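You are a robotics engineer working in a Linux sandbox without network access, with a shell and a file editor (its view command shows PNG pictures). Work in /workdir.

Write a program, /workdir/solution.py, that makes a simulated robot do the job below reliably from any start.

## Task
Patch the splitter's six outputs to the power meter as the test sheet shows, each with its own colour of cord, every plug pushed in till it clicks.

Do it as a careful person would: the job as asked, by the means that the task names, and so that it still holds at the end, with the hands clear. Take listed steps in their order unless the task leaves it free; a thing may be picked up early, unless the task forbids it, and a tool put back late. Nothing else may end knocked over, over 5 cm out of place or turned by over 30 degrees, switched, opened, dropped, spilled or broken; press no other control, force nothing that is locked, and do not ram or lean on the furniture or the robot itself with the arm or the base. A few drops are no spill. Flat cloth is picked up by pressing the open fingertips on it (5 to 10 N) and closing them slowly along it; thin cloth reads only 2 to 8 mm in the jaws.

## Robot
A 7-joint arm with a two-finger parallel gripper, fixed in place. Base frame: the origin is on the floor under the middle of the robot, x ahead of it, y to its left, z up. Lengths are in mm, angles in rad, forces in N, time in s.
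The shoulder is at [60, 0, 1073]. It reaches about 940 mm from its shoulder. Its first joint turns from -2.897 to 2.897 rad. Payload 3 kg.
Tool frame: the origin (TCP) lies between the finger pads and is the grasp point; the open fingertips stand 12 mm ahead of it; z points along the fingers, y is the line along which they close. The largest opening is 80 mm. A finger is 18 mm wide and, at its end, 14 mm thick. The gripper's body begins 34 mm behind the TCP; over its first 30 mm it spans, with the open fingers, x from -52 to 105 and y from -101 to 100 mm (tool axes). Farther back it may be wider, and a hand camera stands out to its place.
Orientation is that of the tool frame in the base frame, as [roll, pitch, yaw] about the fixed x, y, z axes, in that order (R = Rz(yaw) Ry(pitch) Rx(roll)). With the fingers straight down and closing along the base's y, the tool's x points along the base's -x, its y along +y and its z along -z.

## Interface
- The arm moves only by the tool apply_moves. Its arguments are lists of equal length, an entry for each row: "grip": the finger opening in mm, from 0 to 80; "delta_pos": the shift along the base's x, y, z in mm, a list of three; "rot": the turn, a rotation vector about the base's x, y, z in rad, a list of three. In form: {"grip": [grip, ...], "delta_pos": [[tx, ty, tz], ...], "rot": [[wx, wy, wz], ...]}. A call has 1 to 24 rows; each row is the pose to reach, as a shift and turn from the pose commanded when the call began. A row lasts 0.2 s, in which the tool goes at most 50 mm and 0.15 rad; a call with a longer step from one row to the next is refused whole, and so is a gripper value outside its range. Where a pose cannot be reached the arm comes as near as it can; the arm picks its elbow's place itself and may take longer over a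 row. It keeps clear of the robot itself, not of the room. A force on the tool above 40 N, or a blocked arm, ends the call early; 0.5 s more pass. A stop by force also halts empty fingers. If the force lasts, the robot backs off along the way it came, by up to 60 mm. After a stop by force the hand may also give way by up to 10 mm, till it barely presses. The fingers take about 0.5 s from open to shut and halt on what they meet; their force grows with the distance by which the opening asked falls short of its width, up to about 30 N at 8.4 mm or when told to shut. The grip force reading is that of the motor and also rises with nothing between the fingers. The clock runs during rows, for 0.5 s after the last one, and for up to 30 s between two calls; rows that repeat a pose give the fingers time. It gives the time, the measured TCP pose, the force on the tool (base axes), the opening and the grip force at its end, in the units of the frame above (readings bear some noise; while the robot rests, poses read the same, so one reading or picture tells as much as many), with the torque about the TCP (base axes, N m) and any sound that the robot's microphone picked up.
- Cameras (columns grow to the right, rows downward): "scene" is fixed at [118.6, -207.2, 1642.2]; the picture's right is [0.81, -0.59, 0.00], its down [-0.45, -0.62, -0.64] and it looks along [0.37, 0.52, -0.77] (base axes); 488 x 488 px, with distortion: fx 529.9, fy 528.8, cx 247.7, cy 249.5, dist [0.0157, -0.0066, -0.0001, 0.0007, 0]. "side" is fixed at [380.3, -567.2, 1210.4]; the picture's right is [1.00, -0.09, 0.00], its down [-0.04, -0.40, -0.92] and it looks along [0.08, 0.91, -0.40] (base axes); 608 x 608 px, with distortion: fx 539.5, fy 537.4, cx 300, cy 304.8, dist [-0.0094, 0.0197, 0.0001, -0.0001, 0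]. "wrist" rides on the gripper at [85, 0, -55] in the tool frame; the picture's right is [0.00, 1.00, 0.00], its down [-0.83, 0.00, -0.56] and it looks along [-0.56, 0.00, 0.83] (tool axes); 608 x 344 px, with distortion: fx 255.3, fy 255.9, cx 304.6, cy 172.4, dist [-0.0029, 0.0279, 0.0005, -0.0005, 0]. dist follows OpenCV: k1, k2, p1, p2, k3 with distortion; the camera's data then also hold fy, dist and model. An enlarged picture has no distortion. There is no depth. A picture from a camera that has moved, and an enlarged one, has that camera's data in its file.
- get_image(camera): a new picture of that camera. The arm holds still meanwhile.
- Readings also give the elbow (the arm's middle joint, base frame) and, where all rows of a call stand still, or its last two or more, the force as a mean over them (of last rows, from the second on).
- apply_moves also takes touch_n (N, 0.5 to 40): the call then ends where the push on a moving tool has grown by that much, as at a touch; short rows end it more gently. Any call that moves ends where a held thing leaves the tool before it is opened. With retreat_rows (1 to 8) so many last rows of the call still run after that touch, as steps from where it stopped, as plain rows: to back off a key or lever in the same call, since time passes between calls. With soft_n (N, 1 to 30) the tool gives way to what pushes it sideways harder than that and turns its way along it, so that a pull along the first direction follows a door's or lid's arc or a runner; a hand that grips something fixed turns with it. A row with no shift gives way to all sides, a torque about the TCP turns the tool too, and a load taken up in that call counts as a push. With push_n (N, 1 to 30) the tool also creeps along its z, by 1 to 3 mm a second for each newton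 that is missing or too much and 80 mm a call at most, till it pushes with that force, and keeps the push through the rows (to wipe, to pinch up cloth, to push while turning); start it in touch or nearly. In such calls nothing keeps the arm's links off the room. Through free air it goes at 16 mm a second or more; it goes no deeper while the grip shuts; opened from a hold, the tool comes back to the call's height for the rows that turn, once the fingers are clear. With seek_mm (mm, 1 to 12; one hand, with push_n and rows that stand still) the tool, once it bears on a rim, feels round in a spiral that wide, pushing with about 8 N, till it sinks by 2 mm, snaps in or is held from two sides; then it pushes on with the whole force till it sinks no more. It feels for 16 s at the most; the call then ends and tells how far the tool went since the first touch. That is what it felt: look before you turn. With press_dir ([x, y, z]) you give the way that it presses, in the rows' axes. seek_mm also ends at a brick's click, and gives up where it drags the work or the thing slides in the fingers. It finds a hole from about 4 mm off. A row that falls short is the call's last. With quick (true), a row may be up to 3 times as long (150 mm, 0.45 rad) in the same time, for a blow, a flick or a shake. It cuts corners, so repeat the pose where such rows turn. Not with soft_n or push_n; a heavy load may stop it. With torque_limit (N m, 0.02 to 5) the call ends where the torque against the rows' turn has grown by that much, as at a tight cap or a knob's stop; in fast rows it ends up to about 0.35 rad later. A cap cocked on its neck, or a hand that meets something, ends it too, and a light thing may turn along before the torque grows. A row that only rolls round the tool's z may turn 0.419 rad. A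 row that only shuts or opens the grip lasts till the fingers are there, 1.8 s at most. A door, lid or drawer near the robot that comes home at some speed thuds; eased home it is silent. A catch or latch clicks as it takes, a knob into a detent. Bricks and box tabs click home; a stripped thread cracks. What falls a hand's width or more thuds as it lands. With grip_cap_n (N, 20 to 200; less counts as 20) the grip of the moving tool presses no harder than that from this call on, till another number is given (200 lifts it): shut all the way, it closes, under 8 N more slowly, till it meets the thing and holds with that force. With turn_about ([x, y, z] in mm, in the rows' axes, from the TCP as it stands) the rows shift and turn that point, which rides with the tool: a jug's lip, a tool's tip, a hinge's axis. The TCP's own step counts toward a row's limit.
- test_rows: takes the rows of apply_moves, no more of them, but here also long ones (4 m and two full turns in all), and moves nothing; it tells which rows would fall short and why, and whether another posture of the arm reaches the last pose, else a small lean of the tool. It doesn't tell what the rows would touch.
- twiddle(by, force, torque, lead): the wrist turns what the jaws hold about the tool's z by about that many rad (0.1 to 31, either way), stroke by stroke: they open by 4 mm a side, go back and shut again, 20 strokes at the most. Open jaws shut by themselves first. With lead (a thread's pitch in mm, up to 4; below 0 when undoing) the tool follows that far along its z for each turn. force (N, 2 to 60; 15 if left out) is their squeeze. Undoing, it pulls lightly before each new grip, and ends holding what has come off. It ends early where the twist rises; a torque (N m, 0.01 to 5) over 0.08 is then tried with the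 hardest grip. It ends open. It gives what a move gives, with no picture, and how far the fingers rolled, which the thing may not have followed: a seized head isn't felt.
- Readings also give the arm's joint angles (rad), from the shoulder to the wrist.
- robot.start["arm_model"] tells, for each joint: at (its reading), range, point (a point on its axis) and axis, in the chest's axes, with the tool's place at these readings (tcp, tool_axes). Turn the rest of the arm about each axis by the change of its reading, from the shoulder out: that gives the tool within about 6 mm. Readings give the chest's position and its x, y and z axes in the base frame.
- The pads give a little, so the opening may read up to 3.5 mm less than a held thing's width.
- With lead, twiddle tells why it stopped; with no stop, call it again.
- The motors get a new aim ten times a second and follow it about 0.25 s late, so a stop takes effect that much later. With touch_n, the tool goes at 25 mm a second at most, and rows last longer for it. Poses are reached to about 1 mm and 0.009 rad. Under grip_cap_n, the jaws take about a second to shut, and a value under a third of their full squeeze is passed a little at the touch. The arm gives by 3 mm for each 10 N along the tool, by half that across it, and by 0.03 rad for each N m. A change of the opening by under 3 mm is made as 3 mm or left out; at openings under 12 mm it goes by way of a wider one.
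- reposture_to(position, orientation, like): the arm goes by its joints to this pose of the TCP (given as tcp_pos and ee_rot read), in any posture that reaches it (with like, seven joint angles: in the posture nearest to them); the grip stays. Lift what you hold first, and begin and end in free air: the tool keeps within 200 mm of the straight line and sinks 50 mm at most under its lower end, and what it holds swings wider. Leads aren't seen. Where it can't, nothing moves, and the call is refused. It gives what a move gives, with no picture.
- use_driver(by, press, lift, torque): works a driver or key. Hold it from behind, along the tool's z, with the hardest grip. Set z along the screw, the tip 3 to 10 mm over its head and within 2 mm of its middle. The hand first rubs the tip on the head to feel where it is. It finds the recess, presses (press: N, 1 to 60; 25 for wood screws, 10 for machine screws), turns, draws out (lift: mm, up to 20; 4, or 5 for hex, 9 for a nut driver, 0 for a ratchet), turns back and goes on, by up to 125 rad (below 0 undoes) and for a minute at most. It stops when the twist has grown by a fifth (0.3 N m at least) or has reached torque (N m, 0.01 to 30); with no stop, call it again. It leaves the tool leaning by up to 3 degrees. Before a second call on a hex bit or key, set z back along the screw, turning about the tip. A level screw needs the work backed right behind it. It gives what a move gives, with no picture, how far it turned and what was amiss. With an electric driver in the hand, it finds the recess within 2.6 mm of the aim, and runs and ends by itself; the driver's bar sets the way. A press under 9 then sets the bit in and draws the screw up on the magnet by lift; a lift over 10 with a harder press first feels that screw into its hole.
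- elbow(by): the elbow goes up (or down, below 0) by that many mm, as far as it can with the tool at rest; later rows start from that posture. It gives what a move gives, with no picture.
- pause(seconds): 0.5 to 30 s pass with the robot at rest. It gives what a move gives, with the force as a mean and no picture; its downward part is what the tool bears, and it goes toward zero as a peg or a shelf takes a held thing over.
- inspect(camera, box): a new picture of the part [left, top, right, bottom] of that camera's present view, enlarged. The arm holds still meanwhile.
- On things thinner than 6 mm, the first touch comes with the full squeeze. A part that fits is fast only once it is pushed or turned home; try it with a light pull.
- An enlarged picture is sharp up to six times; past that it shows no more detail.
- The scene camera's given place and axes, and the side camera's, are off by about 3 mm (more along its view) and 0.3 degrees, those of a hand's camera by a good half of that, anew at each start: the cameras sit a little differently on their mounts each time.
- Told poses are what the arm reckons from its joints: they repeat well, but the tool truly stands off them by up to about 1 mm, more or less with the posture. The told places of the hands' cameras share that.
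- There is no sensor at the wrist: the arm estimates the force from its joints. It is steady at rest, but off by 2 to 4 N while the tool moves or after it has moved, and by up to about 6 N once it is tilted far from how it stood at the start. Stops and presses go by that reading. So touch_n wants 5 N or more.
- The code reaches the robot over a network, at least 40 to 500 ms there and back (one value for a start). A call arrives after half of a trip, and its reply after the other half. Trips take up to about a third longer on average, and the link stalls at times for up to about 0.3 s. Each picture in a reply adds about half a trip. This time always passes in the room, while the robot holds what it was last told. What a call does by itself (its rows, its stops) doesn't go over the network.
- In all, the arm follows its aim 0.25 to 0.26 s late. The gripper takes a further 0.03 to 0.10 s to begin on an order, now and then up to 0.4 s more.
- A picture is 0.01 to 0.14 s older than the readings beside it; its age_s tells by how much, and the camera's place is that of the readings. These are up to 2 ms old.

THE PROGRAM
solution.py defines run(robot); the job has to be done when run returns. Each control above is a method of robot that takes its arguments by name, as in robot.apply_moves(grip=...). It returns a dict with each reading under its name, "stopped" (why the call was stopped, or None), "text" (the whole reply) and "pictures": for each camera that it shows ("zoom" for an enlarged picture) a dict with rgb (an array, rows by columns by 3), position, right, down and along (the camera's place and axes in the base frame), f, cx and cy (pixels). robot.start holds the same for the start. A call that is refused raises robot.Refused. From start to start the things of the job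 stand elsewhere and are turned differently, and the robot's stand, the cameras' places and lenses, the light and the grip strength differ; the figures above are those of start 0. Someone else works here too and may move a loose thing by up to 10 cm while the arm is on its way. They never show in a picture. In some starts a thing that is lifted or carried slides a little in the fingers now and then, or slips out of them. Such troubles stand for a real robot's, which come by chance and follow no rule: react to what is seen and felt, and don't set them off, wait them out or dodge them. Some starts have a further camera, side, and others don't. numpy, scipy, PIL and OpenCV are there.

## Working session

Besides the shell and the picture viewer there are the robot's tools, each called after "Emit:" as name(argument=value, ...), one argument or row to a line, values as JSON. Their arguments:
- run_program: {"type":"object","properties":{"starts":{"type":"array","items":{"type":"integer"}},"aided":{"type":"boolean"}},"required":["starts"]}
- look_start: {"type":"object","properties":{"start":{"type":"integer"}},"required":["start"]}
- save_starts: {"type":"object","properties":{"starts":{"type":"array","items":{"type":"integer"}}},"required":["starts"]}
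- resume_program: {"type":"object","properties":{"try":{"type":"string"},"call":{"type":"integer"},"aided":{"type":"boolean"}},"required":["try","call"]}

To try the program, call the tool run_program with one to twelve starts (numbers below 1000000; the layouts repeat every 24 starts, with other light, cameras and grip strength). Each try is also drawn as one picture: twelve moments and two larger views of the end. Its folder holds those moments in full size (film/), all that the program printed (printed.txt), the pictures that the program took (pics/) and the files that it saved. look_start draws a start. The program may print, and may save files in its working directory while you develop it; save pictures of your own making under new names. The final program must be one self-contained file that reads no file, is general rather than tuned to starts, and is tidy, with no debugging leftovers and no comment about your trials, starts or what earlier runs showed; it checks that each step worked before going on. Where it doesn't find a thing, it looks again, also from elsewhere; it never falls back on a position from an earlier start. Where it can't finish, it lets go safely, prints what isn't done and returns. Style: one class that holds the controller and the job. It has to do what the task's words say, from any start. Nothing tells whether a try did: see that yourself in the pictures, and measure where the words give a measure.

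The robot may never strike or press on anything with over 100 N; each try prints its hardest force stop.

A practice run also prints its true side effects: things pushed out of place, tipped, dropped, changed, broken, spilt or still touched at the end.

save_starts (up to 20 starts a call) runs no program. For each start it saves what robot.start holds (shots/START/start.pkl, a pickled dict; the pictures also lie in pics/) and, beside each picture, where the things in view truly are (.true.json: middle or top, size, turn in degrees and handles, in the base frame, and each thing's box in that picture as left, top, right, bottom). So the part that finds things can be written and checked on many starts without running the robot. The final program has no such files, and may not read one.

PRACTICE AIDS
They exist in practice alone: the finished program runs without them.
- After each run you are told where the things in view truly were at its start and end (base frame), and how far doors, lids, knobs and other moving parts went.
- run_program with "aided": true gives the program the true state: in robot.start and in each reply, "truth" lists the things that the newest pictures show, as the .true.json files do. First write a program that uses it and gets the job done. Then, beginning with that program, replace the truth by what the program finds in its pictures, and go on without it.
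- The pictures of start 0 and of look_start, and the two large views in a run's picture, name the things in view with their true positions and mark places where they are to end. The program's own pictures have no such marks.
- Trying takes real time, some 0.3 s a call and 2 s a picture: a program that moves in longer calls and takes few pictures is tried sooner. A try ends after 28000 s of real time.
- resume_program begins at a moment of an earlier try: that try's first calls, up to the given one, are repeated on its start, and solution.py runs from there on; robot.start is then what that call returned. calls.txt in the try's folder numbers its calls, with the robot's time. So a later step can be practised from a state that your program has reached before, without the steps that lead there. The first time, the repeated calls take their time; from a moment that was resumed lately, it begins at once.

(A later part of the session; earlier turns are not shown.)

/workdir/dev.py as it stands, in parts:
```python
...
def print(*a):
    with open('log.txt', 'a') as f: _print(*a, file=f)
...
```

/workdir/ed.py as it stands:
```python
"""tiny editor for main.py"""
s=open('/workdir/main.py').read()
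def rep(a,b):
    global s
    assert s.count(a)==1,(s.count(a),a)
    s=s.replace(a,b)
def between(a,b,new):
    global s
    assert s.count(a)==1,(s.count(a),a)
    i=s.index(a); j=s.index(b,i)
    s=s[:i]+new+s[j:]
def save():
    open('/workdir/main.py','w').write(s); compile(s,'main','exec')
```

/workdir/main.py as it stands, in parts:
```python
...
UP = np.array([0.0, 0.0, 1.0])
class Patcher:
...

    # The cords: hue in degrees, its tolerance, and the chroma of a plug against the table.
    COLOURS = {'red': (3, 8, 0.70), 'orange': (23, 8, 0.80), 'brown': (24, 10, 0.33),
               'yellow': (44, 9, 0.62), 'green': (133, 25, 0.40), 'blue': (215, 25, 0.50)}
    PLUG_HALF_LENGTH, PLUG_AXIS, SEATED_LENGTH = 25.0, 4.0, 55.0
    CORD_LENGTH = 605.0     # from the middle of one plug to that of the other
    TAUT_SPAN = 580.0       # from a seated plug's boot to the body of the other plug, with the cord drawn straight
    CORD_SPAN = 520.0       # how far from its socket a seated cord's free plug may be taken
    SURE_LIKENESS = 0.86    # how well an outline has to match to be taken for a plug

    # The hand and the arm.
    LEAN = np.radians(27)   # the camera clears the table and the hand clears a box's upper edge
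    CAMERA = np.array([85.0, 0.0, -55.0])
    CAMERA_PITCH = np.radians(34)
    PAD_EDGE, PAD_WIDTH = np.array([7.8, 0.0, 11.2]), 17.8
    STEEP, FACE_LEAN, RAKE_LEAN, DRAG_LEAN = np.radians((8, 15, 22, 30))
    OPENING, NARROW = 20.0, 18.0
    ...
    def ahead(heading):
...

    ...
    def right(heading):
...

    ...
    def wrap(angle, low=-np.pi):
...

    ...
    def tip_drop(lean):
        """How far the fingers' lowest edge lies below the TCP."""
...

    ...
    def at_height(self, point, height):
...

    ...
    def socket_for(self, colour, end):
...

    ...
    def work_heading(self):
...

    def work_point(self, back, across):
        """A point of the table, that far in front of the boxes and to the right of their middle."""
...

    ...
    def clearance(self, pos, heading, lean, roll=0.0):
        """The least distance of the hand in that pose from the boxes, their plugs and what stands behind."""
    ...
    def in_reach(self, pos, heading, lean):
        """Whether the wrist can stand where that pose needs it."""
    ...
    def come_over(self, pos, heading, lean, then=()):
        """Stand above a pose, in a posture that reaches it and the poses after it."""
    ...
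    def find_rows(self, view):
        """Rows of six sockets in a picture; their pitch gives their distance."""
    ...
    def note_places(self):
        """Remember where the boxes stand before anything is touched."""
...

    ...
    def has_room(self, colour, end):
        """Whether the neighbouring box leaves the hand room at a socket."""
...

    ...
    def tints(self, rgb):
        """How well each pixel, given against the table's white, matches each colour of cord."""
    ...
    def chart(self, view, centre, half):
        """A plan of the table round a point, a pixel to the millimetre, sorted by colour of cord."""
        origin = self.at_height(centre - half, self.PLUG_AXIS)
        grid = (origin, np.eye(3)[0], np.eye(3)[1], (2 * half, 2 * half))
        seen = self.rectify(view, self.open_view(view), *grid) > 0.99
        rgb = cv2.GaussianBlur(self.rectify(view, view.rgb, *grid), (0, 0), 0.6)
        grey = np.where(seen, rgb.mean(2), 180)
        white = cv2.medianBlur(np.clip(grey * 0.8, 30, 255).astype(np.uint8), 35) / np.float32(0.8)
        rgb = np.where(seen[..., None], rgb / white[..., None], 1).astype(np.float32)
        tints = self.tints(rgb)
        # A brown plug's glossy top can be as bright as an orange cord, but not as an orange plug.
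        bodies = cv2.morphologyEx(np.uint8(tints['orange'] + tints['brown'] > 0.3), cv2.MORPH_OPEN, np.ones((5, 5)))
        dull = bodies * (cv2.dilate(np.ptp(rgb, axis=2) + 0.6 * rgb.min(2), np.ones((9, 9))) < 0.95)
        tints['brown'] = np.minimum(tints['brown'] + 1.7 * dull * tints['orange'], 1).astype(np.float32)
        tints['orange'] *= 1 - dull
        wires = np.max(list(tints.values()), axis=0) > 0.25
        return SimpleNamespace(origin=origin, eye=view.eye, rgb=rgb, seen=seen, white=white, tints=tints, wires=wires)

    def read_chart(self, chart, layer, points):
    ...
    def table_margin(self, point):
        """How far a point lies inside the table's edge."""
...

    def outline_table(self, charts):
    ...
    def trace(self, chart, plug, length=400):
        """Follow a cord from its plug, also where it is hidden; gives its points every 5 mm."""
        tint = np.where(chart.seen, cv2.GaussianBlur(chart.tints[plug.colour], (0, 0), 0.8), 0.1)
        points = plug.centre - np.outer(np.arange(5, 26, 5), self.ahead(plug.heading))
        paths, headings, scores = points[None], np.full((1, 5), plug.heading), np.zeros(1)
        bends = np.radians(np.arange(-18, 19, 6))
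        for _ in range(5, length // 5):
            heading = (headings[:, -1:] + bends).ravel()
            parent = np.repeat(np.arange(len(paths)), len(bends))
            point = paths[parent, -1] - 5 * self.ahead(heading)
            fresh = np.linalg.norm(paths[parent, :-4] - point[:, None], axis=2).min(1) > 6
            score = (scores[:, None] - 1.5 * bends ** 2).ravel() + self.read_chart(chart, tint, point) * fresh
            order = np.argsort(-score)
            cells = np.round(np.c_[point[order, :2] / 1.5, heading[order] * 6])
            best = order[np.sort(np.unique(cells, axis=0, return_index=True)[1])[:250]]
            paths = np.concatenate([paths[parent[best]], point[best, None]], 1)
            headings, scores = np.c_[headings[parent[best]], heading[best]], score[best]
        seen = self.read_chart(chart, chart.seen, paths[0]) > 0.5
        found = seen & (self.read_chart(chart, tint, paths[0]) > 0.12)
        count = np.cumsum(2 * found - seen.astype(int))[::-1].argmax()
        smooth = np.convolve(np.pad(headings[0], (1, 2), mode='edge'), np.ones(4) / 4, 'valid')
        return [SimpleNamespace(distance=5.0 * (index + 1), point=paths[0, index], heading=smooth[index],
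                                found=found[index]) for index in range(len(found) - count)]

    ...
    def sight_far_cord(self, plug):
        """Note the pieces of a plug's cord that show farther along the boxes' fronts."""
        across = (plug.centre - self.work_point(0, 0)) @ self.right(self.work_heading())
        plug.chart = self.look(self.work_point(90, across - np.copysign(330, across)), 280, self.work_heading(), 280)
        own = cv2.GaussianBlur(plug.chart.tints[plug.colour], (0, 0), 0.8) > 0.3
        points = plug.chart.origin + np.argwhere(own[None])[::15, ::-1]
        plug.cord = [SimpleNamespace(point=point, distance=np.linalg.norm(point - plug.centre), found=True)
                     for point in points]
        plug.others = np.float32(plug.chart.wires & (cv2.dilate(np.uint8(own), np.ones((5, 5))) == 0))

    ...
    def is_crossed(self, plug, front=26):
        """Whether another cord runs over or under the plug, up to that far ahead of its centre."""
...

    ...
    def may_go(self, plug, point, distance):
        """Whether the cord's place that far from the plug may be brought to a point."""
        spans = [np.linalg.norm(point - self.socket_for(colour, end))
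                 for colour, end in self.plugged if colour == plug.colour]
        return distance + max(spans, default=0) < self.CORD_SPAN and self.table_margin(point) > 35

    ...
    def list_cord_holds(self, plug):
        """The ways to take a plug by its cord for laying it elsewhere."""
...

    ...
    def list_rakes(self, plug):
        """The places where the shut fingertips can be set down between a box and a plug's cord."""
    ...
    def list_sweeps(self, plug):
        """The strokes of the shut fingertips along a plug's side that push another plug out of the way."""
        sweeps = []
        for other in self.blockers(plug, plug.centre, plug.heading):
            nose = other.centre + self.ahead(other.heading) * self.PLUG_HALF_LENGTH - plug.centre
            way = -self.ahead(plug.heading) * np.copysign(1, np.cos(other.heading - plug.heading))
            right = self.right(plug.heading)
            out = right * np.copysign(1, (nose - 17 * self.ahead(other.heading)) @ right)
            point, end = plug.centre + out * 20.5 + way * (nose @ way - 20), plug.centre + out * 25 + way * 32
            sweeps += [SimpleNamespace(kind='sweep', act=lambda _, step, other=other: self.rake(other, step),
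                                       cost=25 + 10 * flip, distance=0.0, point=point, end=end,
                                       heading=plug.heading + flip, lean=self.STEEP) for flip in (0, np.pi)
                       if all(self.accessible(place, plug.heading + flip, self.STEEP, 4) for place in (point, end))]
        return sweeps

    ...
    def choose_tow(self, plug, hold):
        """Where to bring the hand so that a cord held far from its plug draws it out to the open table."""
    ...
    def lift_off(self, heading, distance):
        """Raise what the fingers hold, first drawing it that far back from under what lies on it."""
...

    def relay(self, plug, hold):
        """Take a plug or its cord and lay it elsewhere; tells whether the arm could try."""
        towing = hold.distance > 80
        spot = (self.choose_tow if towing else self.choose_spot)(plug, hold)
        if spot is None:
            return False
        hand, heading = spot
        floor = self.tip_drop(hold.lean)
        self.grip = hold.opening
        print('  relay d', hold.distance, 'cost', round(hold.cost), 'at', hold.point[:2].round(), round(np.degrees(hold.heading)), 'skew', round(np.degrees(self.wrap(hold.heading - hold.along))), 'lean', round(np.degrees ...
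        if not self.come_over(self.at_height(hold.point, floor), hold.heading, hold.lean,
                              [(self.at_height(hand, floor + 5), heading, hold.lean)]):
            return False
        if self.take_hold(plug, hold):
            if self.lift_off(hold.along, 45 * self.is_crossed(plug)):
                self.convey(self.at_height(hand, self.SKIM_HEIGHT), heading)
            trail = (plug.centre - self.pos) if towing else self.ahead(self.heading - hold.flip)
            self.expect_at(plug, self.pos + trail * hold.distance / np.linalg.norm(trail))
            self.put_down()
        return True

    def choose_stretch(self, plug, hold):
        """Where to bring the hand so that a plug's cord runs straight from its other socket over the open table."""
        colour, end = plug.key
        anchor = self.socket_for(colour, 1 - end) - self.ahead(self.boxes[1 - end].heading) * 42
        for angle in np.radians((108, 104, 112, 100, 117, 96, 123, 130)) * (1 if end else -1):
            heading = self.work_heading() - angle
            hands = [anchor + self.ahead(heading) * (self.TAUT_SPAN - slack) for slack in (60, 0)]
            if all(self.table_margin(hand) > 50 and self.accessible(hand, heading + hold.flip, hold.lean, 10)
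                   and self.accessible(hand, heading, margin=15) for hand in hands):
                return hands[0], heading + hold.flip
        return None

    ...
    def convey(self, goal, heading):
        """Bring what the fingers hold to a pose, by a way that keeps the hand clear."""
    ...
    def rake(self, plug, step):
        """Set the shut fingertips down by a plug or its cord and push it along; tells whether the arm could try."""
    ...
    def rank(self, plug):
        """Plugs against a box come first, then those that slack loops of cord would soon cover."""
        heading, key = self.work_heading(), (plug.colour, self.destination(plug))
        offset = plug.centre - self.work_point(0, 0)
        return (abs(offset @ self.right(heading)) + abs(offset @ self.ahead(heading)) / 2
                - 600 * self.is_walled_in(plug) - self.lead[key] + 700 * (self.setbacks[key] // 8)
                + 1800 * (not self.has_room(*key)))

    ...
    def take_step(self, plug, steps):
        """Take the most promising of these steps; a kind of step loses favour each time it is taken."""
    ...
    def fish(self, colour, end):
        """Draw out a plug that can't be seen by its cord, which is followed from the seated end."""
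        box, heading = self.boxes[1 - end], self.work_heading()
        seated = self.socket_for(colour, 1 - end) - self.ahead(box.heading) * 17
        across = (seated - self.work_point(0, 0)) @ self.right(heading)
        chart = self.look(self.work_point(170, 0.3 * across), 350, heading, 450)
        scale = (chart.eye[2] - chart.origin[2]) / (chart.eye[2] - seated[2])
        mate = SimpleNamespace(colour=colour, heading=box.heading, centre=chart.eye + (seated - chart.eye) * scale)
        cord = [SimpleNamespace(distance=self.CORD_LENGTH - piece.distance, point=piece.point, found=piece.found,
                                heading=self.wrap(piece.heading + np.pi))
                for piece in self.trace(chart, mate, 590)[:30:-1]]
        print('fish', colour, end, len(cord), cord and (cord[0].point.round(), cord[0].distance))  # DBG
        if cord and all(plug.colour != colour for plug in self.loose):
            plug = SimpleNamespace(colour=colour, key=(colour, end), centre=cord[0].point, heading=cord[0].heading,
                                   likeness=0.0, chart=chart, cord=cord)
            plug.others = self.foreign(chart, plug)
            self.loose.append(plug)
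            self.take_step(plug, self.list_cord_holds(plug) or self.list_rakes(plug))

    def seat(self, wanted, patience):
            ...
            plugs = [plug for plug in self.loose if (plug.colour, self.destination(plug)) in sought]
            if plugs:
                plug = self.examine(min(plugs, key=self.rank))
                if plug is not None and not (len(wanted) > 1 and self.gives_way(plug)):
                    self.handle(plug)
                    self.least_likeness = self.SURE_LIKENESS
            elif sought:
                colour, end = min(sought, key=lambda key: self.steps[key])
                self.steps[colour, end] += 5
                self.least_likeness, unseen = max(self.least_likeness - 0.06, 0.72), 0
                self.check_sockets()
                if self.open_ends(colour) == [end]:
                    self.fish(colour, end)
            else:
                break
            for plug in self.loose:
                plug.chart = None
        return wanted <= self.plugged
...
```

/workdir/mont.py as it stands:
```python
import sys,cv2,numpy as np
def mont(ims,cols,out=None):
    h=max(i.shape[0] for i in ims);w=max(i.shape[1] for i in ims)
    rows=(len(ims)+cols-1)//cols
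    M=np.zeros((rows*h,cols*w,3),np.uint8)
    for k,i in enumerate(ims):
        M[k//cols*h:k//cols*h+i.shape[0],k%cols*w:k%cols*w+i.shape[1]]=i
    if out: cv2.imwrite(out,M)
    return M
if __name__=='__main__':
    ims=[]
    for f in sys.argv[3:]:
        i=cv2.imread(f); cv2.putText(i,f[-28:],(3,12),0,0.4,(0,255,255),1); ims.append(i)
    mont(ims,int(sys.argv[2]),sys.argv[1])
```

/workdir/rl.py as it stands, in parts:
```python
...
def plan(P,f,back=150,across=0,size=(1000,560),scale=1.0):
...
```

```bash
cd /workdir; cat > r2.py <<'EOF'
"""load a run without a log: boxes from its last pictures"""
import glob,numpy as np,off,cv2,rl
from types import SimpleNamespace as NS
def load(run,start):
    d=f'runs/{run}_start{start}'; P=off.mk(); P.sheet=rl.good; P.dir=d
    P.pics=sorted(glob.glob(d+'/pics/*wrist.png'),key=rl.num)
    shots=[l.split() for l in open(d+'/calls.txt') if 'get_image' in l]
    P.calls={rl.num(f):int(l[0]) for f,l in zip(P.pics[1:],shots)}
    P.times={rl.num(f):float(l[1]) for f,l in zip(P.pics[1:],shots)}
    P.gains=off.see(P,P.pics[1]).gains
    P.boxes=[max(P.find_rows(off.see(P,f)),key=lambda b:b.score) for f in P.pics[-2:]]
    P.table=np.mean([b.centre[2] for b in P.boxes])-42
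    P.note_places()
    return P
def at(P,call): return [f for f in P.pics[1:] if P.calls[rl.num(f)]<=call][-1]
EOF
cat > _a.py <<'EOF'
import r2,rl,cv2,numpy as np
from mont import mont
P=r2.load('085',273); print([(b.centre.round(),round(np.degrees(b.heading))) for b in P.boxes],P.table)
ims=[]
for c in (640,692,746,769,826,900):
    f=r2.at(P,c); im=np.ascontiguousarray(rl.plan(P,f,back=190,across=-100,size=(800,460),scale=0.75)); cv2.putText(im,str(c),(2,14),0,0.5,(0,0,255),1); ims.append(im)
mont(ims,2,'v/a.png')
P=r2.load('085',266); print([(b.centre.round(),round(np.degrees(b.heading))) for b in P.boxes],P.table)
ims=[]
for c in (591,619,633,645,689,714):
    f=r2.at(P,c); im=np.ascontiguousarray(rl.plan(P,f,back=190,across=0,size=(600,400),scale=1.0)); cv2.putText(im,str(c),(2,14),0,0.5,(0,0,255),1); ims.append(im)
mont(ims,2,'v/b.png')
EOF
python3 _a.py
```

```text
[(array([554., 720., 653.]), 43), (array([656., 616., 654.]), 41)] 611.3651315360142
[(array([880., 148., 660.]), 10), (array([ 802., -128.,  728.]), 8)] 651.9711556269176
```

View /workdir/v/a.png

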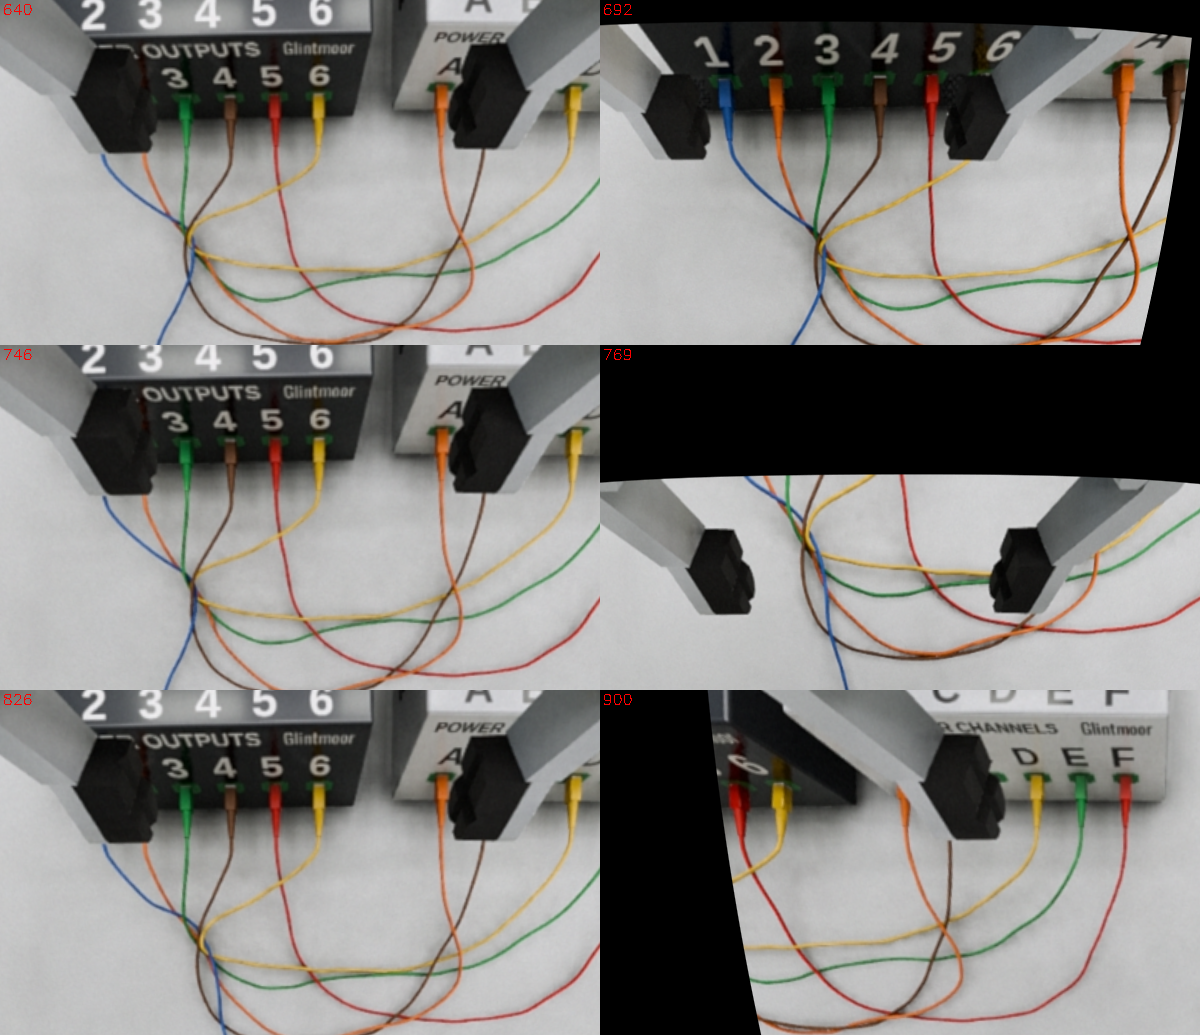

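View /workdir/v/b.png

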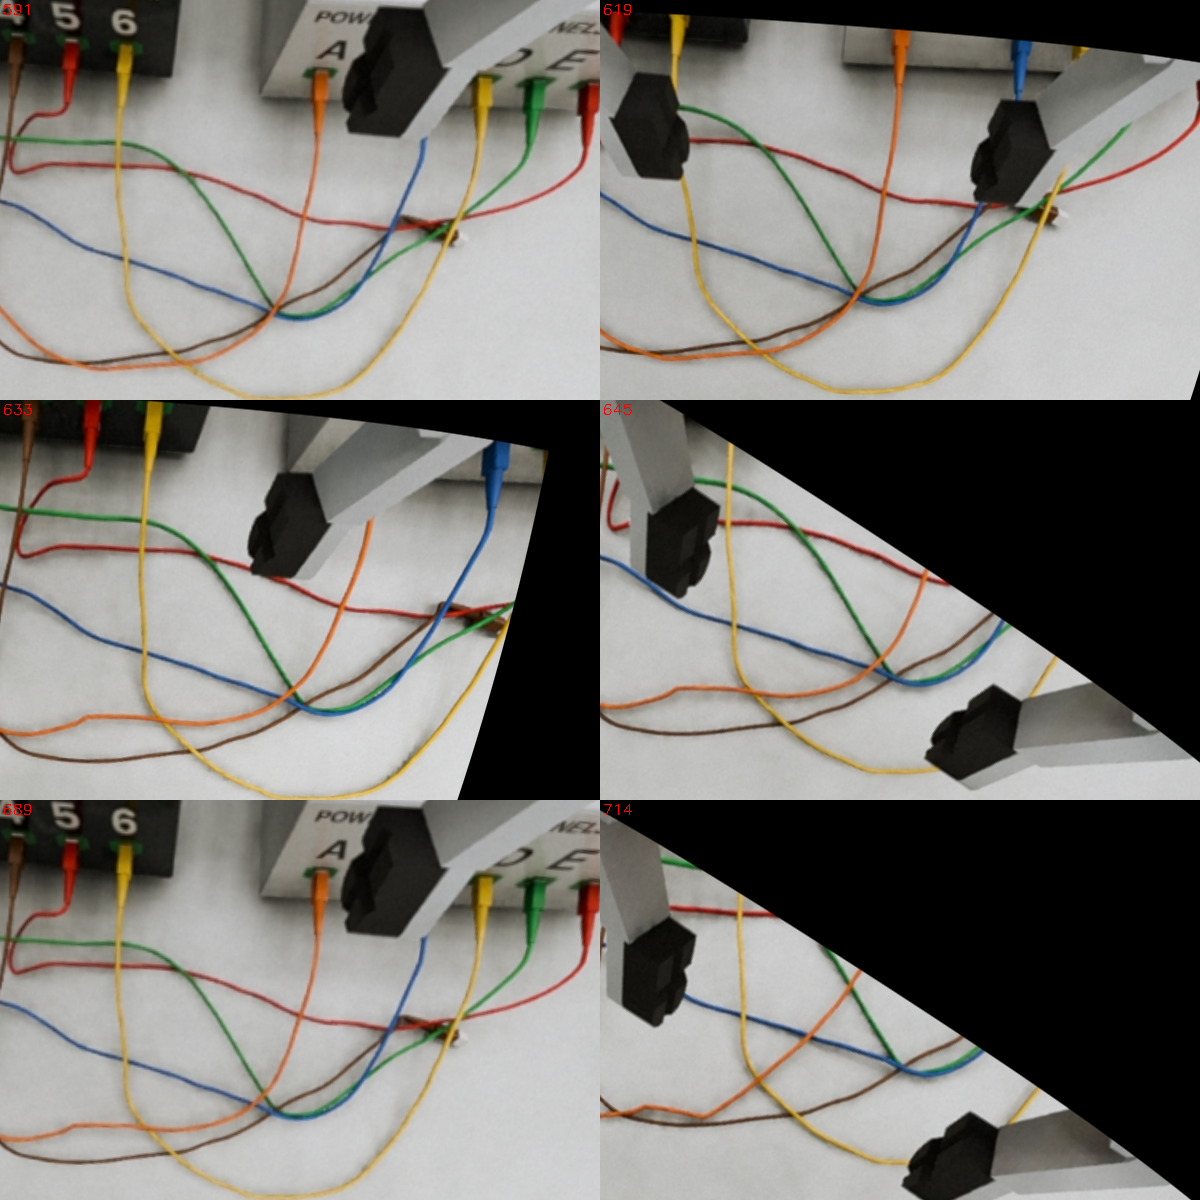

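```bash
cd /workdir; cat >> r2.py <<'EOF'
ENDS={273:[(272,730),(375,620),(476,519),(601,376)],266:[(672,343),(686,191),(686,20),(709,-169)]}
def load2(run,start):
    P=load(run,start); e=np.array([(*p,782.) for p in ENDS[start]]); P.boxes=[]; P.table=740.
    for a,b,k in ((e[0],e[1],4),(e[2],e[3],5)):
        r=(b-a)/np.linalg.norm(b-a); h=np.arctan2(r[0],-r[1])
        P.boxes.append(NS(centre=a+r*95+P.ahead(h)*17.3,heading=h))
    P.note_places()
    cs=[P.chart(off.see(P,f),P.work_point(170,a),350) for f,a in zip(survey0(P),(-270,0,270))]
    P.outline_table(cs)
    return P
def survey0(P):
    out=[]
    for f in P.pics[1:]:
        v=off.see(P,f)
        if abs(v.eye[2]-1090)<12 and len(out)<3: out.append(f)
    return out
def draw(P,chart,cord,marks=(),back=190,across=0,size=(760,460)):
    h=P.work_heading(); o=P.work_point(back-size[1]/2,across-size[0]/2)
    R,A=P.right(h),-P.ahead(h)
    M=np.c_[R[:2],A[:2],(o-chart.origin)[:2]]
    im=cv2.warpAffine(np.clip(chart.rgb[...,::-1]*chart.white[...,None]*1.1*chart.seen[...,None],0,255).astype(np.uint8),M,size,flags=cv2.INTER_LINEAR|cv2.WARP_INVERSE_MAP)
    px=lambda p:(int((p-o)@R),int((p-o)@A))
    for p in cord[::2]: cv2.circle(im,px(p.point),3,(255,0,255) if p.found else (0,0,0),1)
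    if P.area is not None: cv2.polylines(im,[np.array([px(np.array([*q[0],740])) for q in P.area])],True,(0,255,255),1)
    for p,c in marks: cv2.circle(im,px(p),9,c,2)
    return im
EOF
cat > _a.py <<'EOF'
import r2,rl,cv2,off,numpy as np
from types import SimpleNamespace as NS
from mont import mont
ims=[]
for s,col,calls in ((273,'blue',(640,746)),(266,'brown',(591,689))):
    P=r2.load2('085',s); P.plugged={(c,e) for c in P.sheet for e in (0,1)}-{(col,1)}
    for c in calls:
        v=off.see(P,r2.at(P,c)); P.aim_at=lambda *a: v; P.loose=[]
        got={}
        P.take_step=lambda plug,steps: got.update(plug=plug,steps=steps)
        P.fish(col,1); plug=got['plug']; best=min(got['steps'],key=lambda s:s.cost)
        spot=P.choose_tow(plug,best)
        print(s,c,best.kind,round(best.cost),best.distance,best.point.round(),spot)
        ims.append(r2.draw(P,plug.chart,plug.cord,[(best.point,(0,0,255))]+([(spot[0],(0,255,0))] if spot else []),across=-60))
mont(ims,2,'v/a.png')
EOF
python3 _a.py
```

```text
fish blue 1 42 (array([ 71., 518., 744.]), 240.0)
273 640 cord 197 275.0 [ 87. 547. 744.] (array([138.04972809, 687.49309056, 740.        ]), np.float64(-2.4414063938351953))
fish blue 1 41 (array([ 73., 517., 744.]), 245.0)
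273 746 cord 198 280.0 [ 94. 544. 744.] (array([117.92231383, 709.73915078, 740.        ]), np.float64(-2.546126148954855))
fish brown 1 86 (array([613., -60., 744.]), 20.0)
266 591 cord 208 310.0 [469. 168. 744.] (array([504.99726698, 278.56841949, 740.        ]), np.float64(-1.5836699556498184))
fish brown 1 82 (array([604., -60., 744.]), 40.0)
266 689 cord 198 280.0 [502. 140. 744.] (array([475.16715039, 275.38029399, 740.        ]), np.float64(-1.4527702617502438))
```

View /workdir/v/a.png

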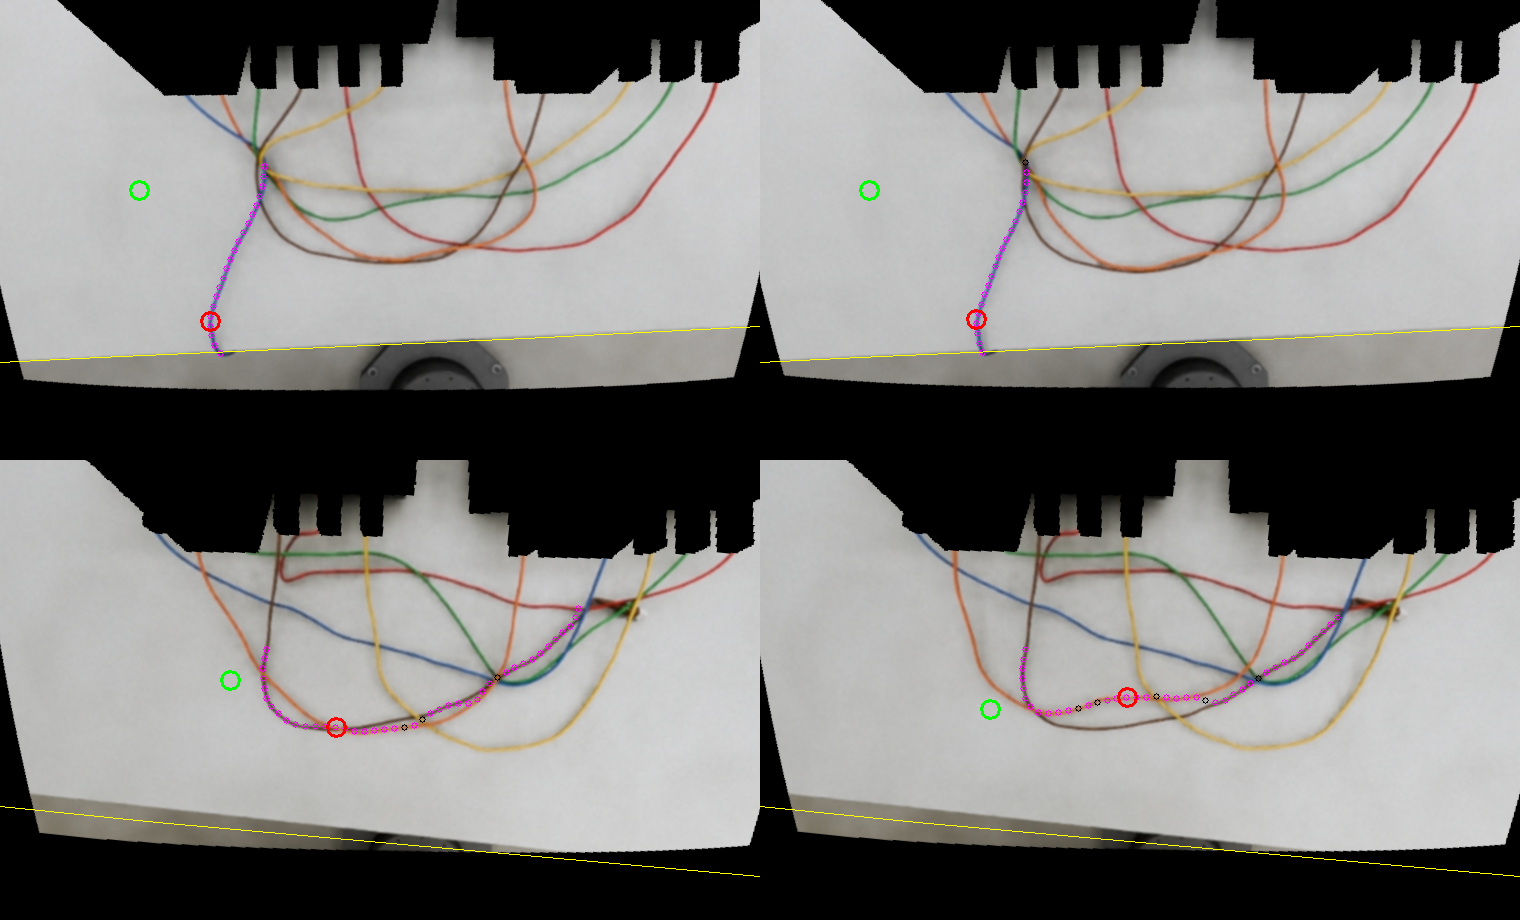

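```bash
cd /workdir; cat > _a.py <<'EOF'
import r2,rl,cv2,off,numpy as np
from mont import mont
P=r2.load2('085',266); P.plugged={(c,e) for c in P.sheet for e in (0,1)}-{('brown',1)}
v=off.see(P,r2.at(P,689)); ch=P.chart(v,P.work_point(170,0),300); raw=P.tints(ch.rgb)
ims=[cv2.cvtColor(np.uint8(np.clip(t*500,0,255)),cv2.COLOR_GRAY2BGR)[60:560,100:450] for t in (ch.tints['brown'],raw['brown'],raw['orange'])]
mont(ims,3,'v/b.png')
P=r2.load2('085',273); ims=[]
fs=[f for f in P.pics[1:] if 20<P.times[rl.num(f)]<330]
print([(P.calls[rl.num(f)],round(P.times[rl.num(f)]),round(off.see(P,f).eye[2]-740)) for f in fs])
for f in [f for f in fs if off.see(P,f).eye[2]>1075][-9:]:
    im=np.ascontiguousarray(rl.plan(P,f,back=190,across=0,size=(1000,460),scale=0.45)); cv2.putText(im,str(P.times[rl.num(f)]),(2,14),0,0.5,(0,0,255),1); ims.append(im)
mont(ims,3,'v/a.png')
EOF
python3 _a.py
```

```text
[(17, 22, 350), (19, 26, 300), (21, 31, 253), (24, 34, 254), (27, 35, 254), (30, 38, 254), (33, 41, 253), (43, 68, 253), (52, 88, 254), (62, 117, 253), (72, 138, 350), (74, 142, 254), (85, 165, 254), (96, 188, 254), (107, 206, 255), (117, 230, 100), (125, 242, 101), (141, 262, 255), (152, 291, 102), (162, 305, 101), (170, 318, 100)]
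```

View /workdir/v/b.png

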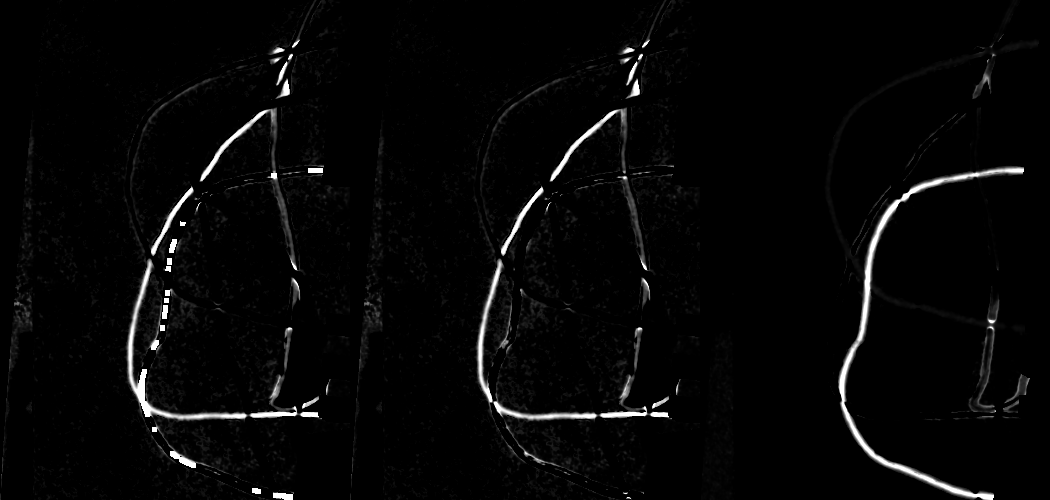

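View /workdir/v/a.png

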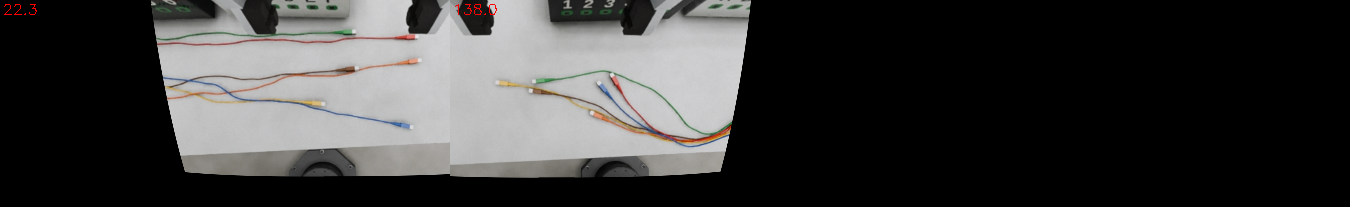

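```bash
cd /workdir; cat > _a.py <<'EOF'
import r2,rl,cv2,off,numpy as np
from mont import mont
P=r2.load2('085',273); ims=[]
for c in (43,52,62,74,85,96,107,141,190):
    f=r2.at(P,c)
    im=np.ascontiguousarray(rl.plan(P,f,back=170,across=0,size=(900,460),scale=0.5)); cv2.putText(im,str(P.times[rl.num(f)]),(2,14),0,0.5,(0,0,255),1); ims.append(im)
mont(ims,3,'v/a.png')
EOF
python3 _a.py; ls runs/085_start273/film | head -20
```

```text
00_0s.png
01_50s.png
02_119s.png
03_188s.png
04_300s.png
05_463s.png
06_644s.png
07_843s.png
08_1039s.png
09_1284s.png
10_1583s.png
11_1929s.png
```

View /workdir/v/a.png

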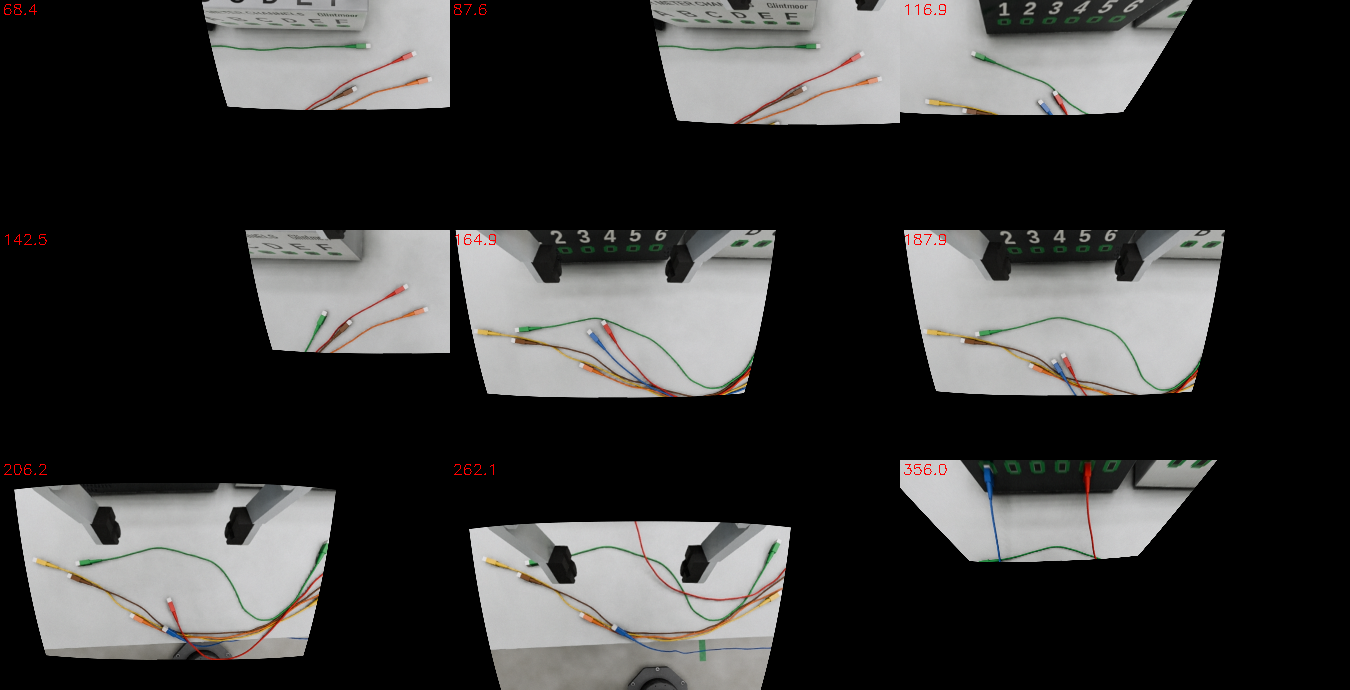

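```bash
cd /workdir; cat > /tmp/x.py <<'EOF'
from ed import *
# raw tints for cords
rep('''        tints = self.tints(rgb)
        # A brown''', '''        strands = self.tints(rgb)
        tints = dict(strands)
        # A brown''')
rep('''        tints['orange'] *= 1 - dull
''', '''        tints['orange'] = tints['orange'] * (1 - dull)
''')
rep('''        return SimpleNamespace(origin=origin, eye=view.eye, rgb=rgb, seen=seen, white=white, tints=tints, wires=wires)
''', '''        return SimpleNamespace(origin=origin, eye=view.eye, seen=seen, white=white, tints=tints, strands=strands,
                               wires=wires,
                               rgb=rgb,  # DBG
                               )
''')
rep('''cv2.GaussianBlur(chart.tints[plug.colour], (0, 0), 0.8), 0.1)''', '''cv2.GaussianBlur(chart.strands[plug.colour], (0, 0), 0.8), 0.1)''')
rep('''cv2.GaussianBlur(plug.chart.tints[plug.colour], (0, 0), 0.8) > 0.3''', '''cv2.GaussianBlur(plug.chart.strands[plug.colour], (0, 0), 0.8) > 0.3''')
# the edge
rep('''self.CORD_SPAN and self.table_margin(point) > 35''', '''self.CORD_SPAN and self.table_margin(point) > self.EDGE_MARGIN''')
rep('''    SURE_LIKENESS = 0.86 ''', '''    EDGE_MARGIN = 70.0      # cords that are pushed nearer to the table's edge may slide off
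    SURE_LIKENESS = 0.86 ''')
rep('''            sweeps += [SimpleNamespace(kind='sweep', act=lambda _, step, other=other: self.rake(other, step),
                                       cost=25 + 10 * flip,''', '''            risky = self.table_margin(end) < min(self.table_margin(point) - 20, self.EDGE_MARGIN + 20)
            sweeps += [SimpleNamespace(kind='sweep', act=lambda _, step, other=other: self.rake(other, step),
                                       cost=25 + 10 * flip + 100 * risky,''')
rep('''        """Plugs against a box come first, then those that slack loops of cord would soon cover."""''',
    '''        """Plugs at the table's edge or against a box come first, then those that slack cords would soon cover."""''')
rep('''                + 1800 * (not self.has_room(*key)))''', '''                - 700 * (self.table_margin(plug.centre) < 25) + 1800 * (not self.has_room(*key)))''')
# hauling
rep('''    def relay(self, plug, hold):
        """Take a plug or its cord and lay it elsewhere; tells whether the arm could try."""
''', '''    def relay(self, plug, hold, via=()):
        """Take a plug or its cord and lay it elsewhere, by way of these poses; tells whether the arm could try."""
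''')
rep('''        hand, heading = spot
        floor = self.tip_drop(hold.lean)
        self.grip = hold.opening
''', '''        hand, heading = spot
        floor = self.tip_drop(hold.lean)
        poses = [(*pose, hold.lean) for pose in (*via, (self.at_height(hand, floor + 5), heading))]
        self.grip = hold.opening
''')
rep('''        if not self.come_over(self.at_height(hold.point, floor), hold.heading, hold.lean,
                              [(self.at_height(hand, floor + 5), heading, hold.lean)]):
''', '''        if not self.come_over(self.at_height(hold.point, floor), hold.heading, hold.lean, poses):
''')
rep('''            if self.lift_off(hold.along, 45 * self.is_crossed(plug)):
                self.convey(self.at_height(hand, self.SKIM_HEIGHT), heading)
''', '''            if self.lift_off(hold.along, 45 * self.is_crossed(plug)):
                for pose in (*via, (self.at_height(hand, self.SKIM_HEIGHT), heading)):
                    self.convey(*pose)
                    if via: print('  hauled', (self.pos - pose[0]).round(), self.reply['grip_width'], self.force)  # DBG
''')
rep('''    def choose_stretch(self, plug, hold):''', '''    def anchor(self, plug):
        """Where a plug's cord leaves the boot of its other plug when that is seated."""
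        colour, end = plug.key
        return self.socket_for(colour, 1 - end) - self.ahead(self.boxes[1 - end].heading) * 42

    def haul(self, plug, hold):
        """Lift a seated cord so high that its free plug is drawn along all the way; tells whether the arm could try."""
        facing = self.work_heading()
        heading = facing + np.clip(self.wrap(hold.heading - facing), -1.3, 1.3)
        tether = self.TAUT_SPAN - 45 - hold.distance
        tops = [self.anchor(plug) + tether * (UP * np.cos(tilt) - self.ahead(facing + turn) * np.sin(tilt))
                for tilt in np.radians(np.arange(5, 70, 15)) for turn in np.radians(np.arange(-75, 76, 25))]
        tops = [self.at_height(top, min(top[2] - self.table, hold.distance + 60)) for top in tops]
        tops = [top for top in tops
                if self.in_reach(top, heading, hold.lean) and self.clearance(top, heading, hold.lean) > 15]
        if not tops:
            return False
        top = max(tops, key=lambda top: min(np.linalg.norm(top - plug.centre), hold.distance + 150)
                  - 0.1 * np.linalg.norm(top - hold.point))
        print('  haul to', top.round(), 'pull', round(np.linalg.norm(top - plug.centre) - hold.distance))  # DBG
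        return self.relay(plug, hold, [(top, heading)])

    def choose_stretch(self, plug, hold):''')
rep('''        colour, end = plug.key
        anchor = self.socket_for(colour, 1 - end) - self.ahead(self.boxes[1 - end].heading) * 42
        for angle in np.radians((108, 104, 112, 100, 117, 96, 123, 130)) * (1 if end else -1):
            heading = self.work_heading() - angle
            hands = [anchor + self.ahead''', '''        for angle in np.radians((108, 104, 112, 100, 117, 96, 123, 130)) * (1 if plug.key[1] else -1):
            heading = self.work_heading() - angle
            hands = [self.anchor(plug) + self.ahead''')
rep('''            self.take_step(plug, self.list_cord_holds(plug) or self.list_rakes(plug))
''', '''            holds = self.list_cord_holds(plug)
            for hold in holds:
                hold.act = self.haul if hold.distance > 80 else self.relay
            self.take_step(plug, holds or self.list_rakes(plug))
''')
rep('''                self.steps[colour, end] += 5
''', '''                self.steps[colour, end] += 3
''')
save()
EOF
PYTHONPATH=/workdir python3 /tmp/x.py; cat > _a.py <<'EOF'
import r2,rl,cv2,off,numpy as np
from types import SimpleNamespace as NS
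from mont import mont
ims=[]
for s,col,calls in ((273,'blue',(640,826)),(266,'brown',(591,689))):
    P=r2.load2('085',s); P.plugged={(c,e) for c in P.sheet for e in (0,1)}-{(col,1)}
    for c in calls:
        v=off.see(P,r2.at(P,c)); P.aim_at=lambda *a: v; P.loose=[]
        got={}
        P.take_step=lambda plug,steps: got.update(plug=plug,steps=steps)
        P.relay=lambda plug,hold,via=(): got.update(via=via)
        P.fish(col,1); plug=got['plug']; best=min(got['steps'],key=lambda s:s.cost)
        spot=P.choose_tow(plug,best); best.act(plug,best)
        print(s,c,best.kind,round(best.cost),best.distance,best.point.round(),round(np.degrees(best.heading)),spot)
        print(sorted({(int(h.distance),round(min(k.cost for k in got['steps'] if k.distance==h.distance))) for h in got['steps']}))
        ims.append(r2.draw(P,plug.chart,plug.cord,[(best.point,(0,0,255))]+([(spot[0],(0,255,0))] if spot else [])+[(t[0],(255,255,0)) for t in got.get('via',())],across=-60))
mont(ims,2,'v/a.png')
EOF
python3 _a.py
```

```text
fish blue 1 42 (array([ 71., 518., 744.]), 240.0)
  haul to [ 235.  725. 1041.] pull 123
273 640 cord 197 275.0 [ 87. 547. 744.] -140 (array([138.04972809, 687.49309056, 740.        ]), np.float64(-2.4414063938351953))
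[(275, 197), (280, 198), (285, 200), (290, 202), (295, 203), (300, 205), (305, 207), (310, 208), (315, 210), (320, 212), (330, 215), (340, 218), (350, 222), (360, 225), (370, 228), (380, 235), (390, 252), (400, 327), (410, 277), (420, 362), (430, 368), (440, 372)]
fish blue 1 42 (array([145., 441., 744.]), 240.0)
  haul to [ 232.  706. 1041.] pull 133
273 826 cord 197 275.0 [155. 473. 744.] -117 (array([ 73.43019339, 669.48432227, 740.        ]), np.float64(-2.0487073121364707))
[(275, 197), (280, 198), (285, 200), (290, 202), (295, 203), (300, 205), (305, 207), (310, 208), (315, 210), (320, 216), (330, 232), (340, 302), (350, 288), (360, 315), (370, 323), (380, 332), (390, 335), (400, 343), (410, 362), (420, 365)]
fish brown 1 82 (array([600., -58., 744.]), 40.0)
266 591 cord 220 75.0 [574. -36. 744.] -40 (array([4.44200047e+02, 5.32993675e-01, 7.40000000e+02]), np.float64(-0.6935520371327115))
[(75, 220), (80, 222), (85, 223), (90, 225), (95, 227), (100, 228), (105, 230), (110, 232), (115, 233), (120, 235), (130, 238), (150, 245), (160, 248), (170, 252), (180, 255), (190, 258), (200, 262), (210, 265), (220, 268), (230, 272), (240, 275), (250, 278), (260, 282), (270, 285), (280, 288), (290, 292), (300, 246), (310, 242), (320, 302), (330, 305), (340, 257), (350, 260), (360, 276), (370, 335), (380, 314), (390, 273), (400, 328), (410, 332), (420, 345), (430, 343), (440, 313)]
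fish brown 1 83 (array([605., -60., 744.]), 35.0)
  haul to [435. 304. 892.] pull 152
266 689 cord 197 275.0 [475. 134. 744.] -74 (array([471.97902489, 305.21041058, 740.        ]), np.float64(-1.295690629070755))
[(70, 218), (75, 220), (80, 222), (85, 223), (90, 225), (95, 227), (100, 228), (105, 230), (110, 232), (115, 233), (125, 237), (145, 243), (155, 247), (165, 250), (175, 253), (185, 257), (195, 260), (205, 263), (215, 267), (235, 273), (245, 277), (255, 214), (265, 210), (275, 197), (285, 200), (295, 203), (305, 219), (315, 257), (325, 282), (335, 285), (345, 288), (355, 313), (365, 334), (375, 248), (385, 328), (395, 301), (405, 244), (415, 253), (425, 257), (435, 260), (445, 283)]
```

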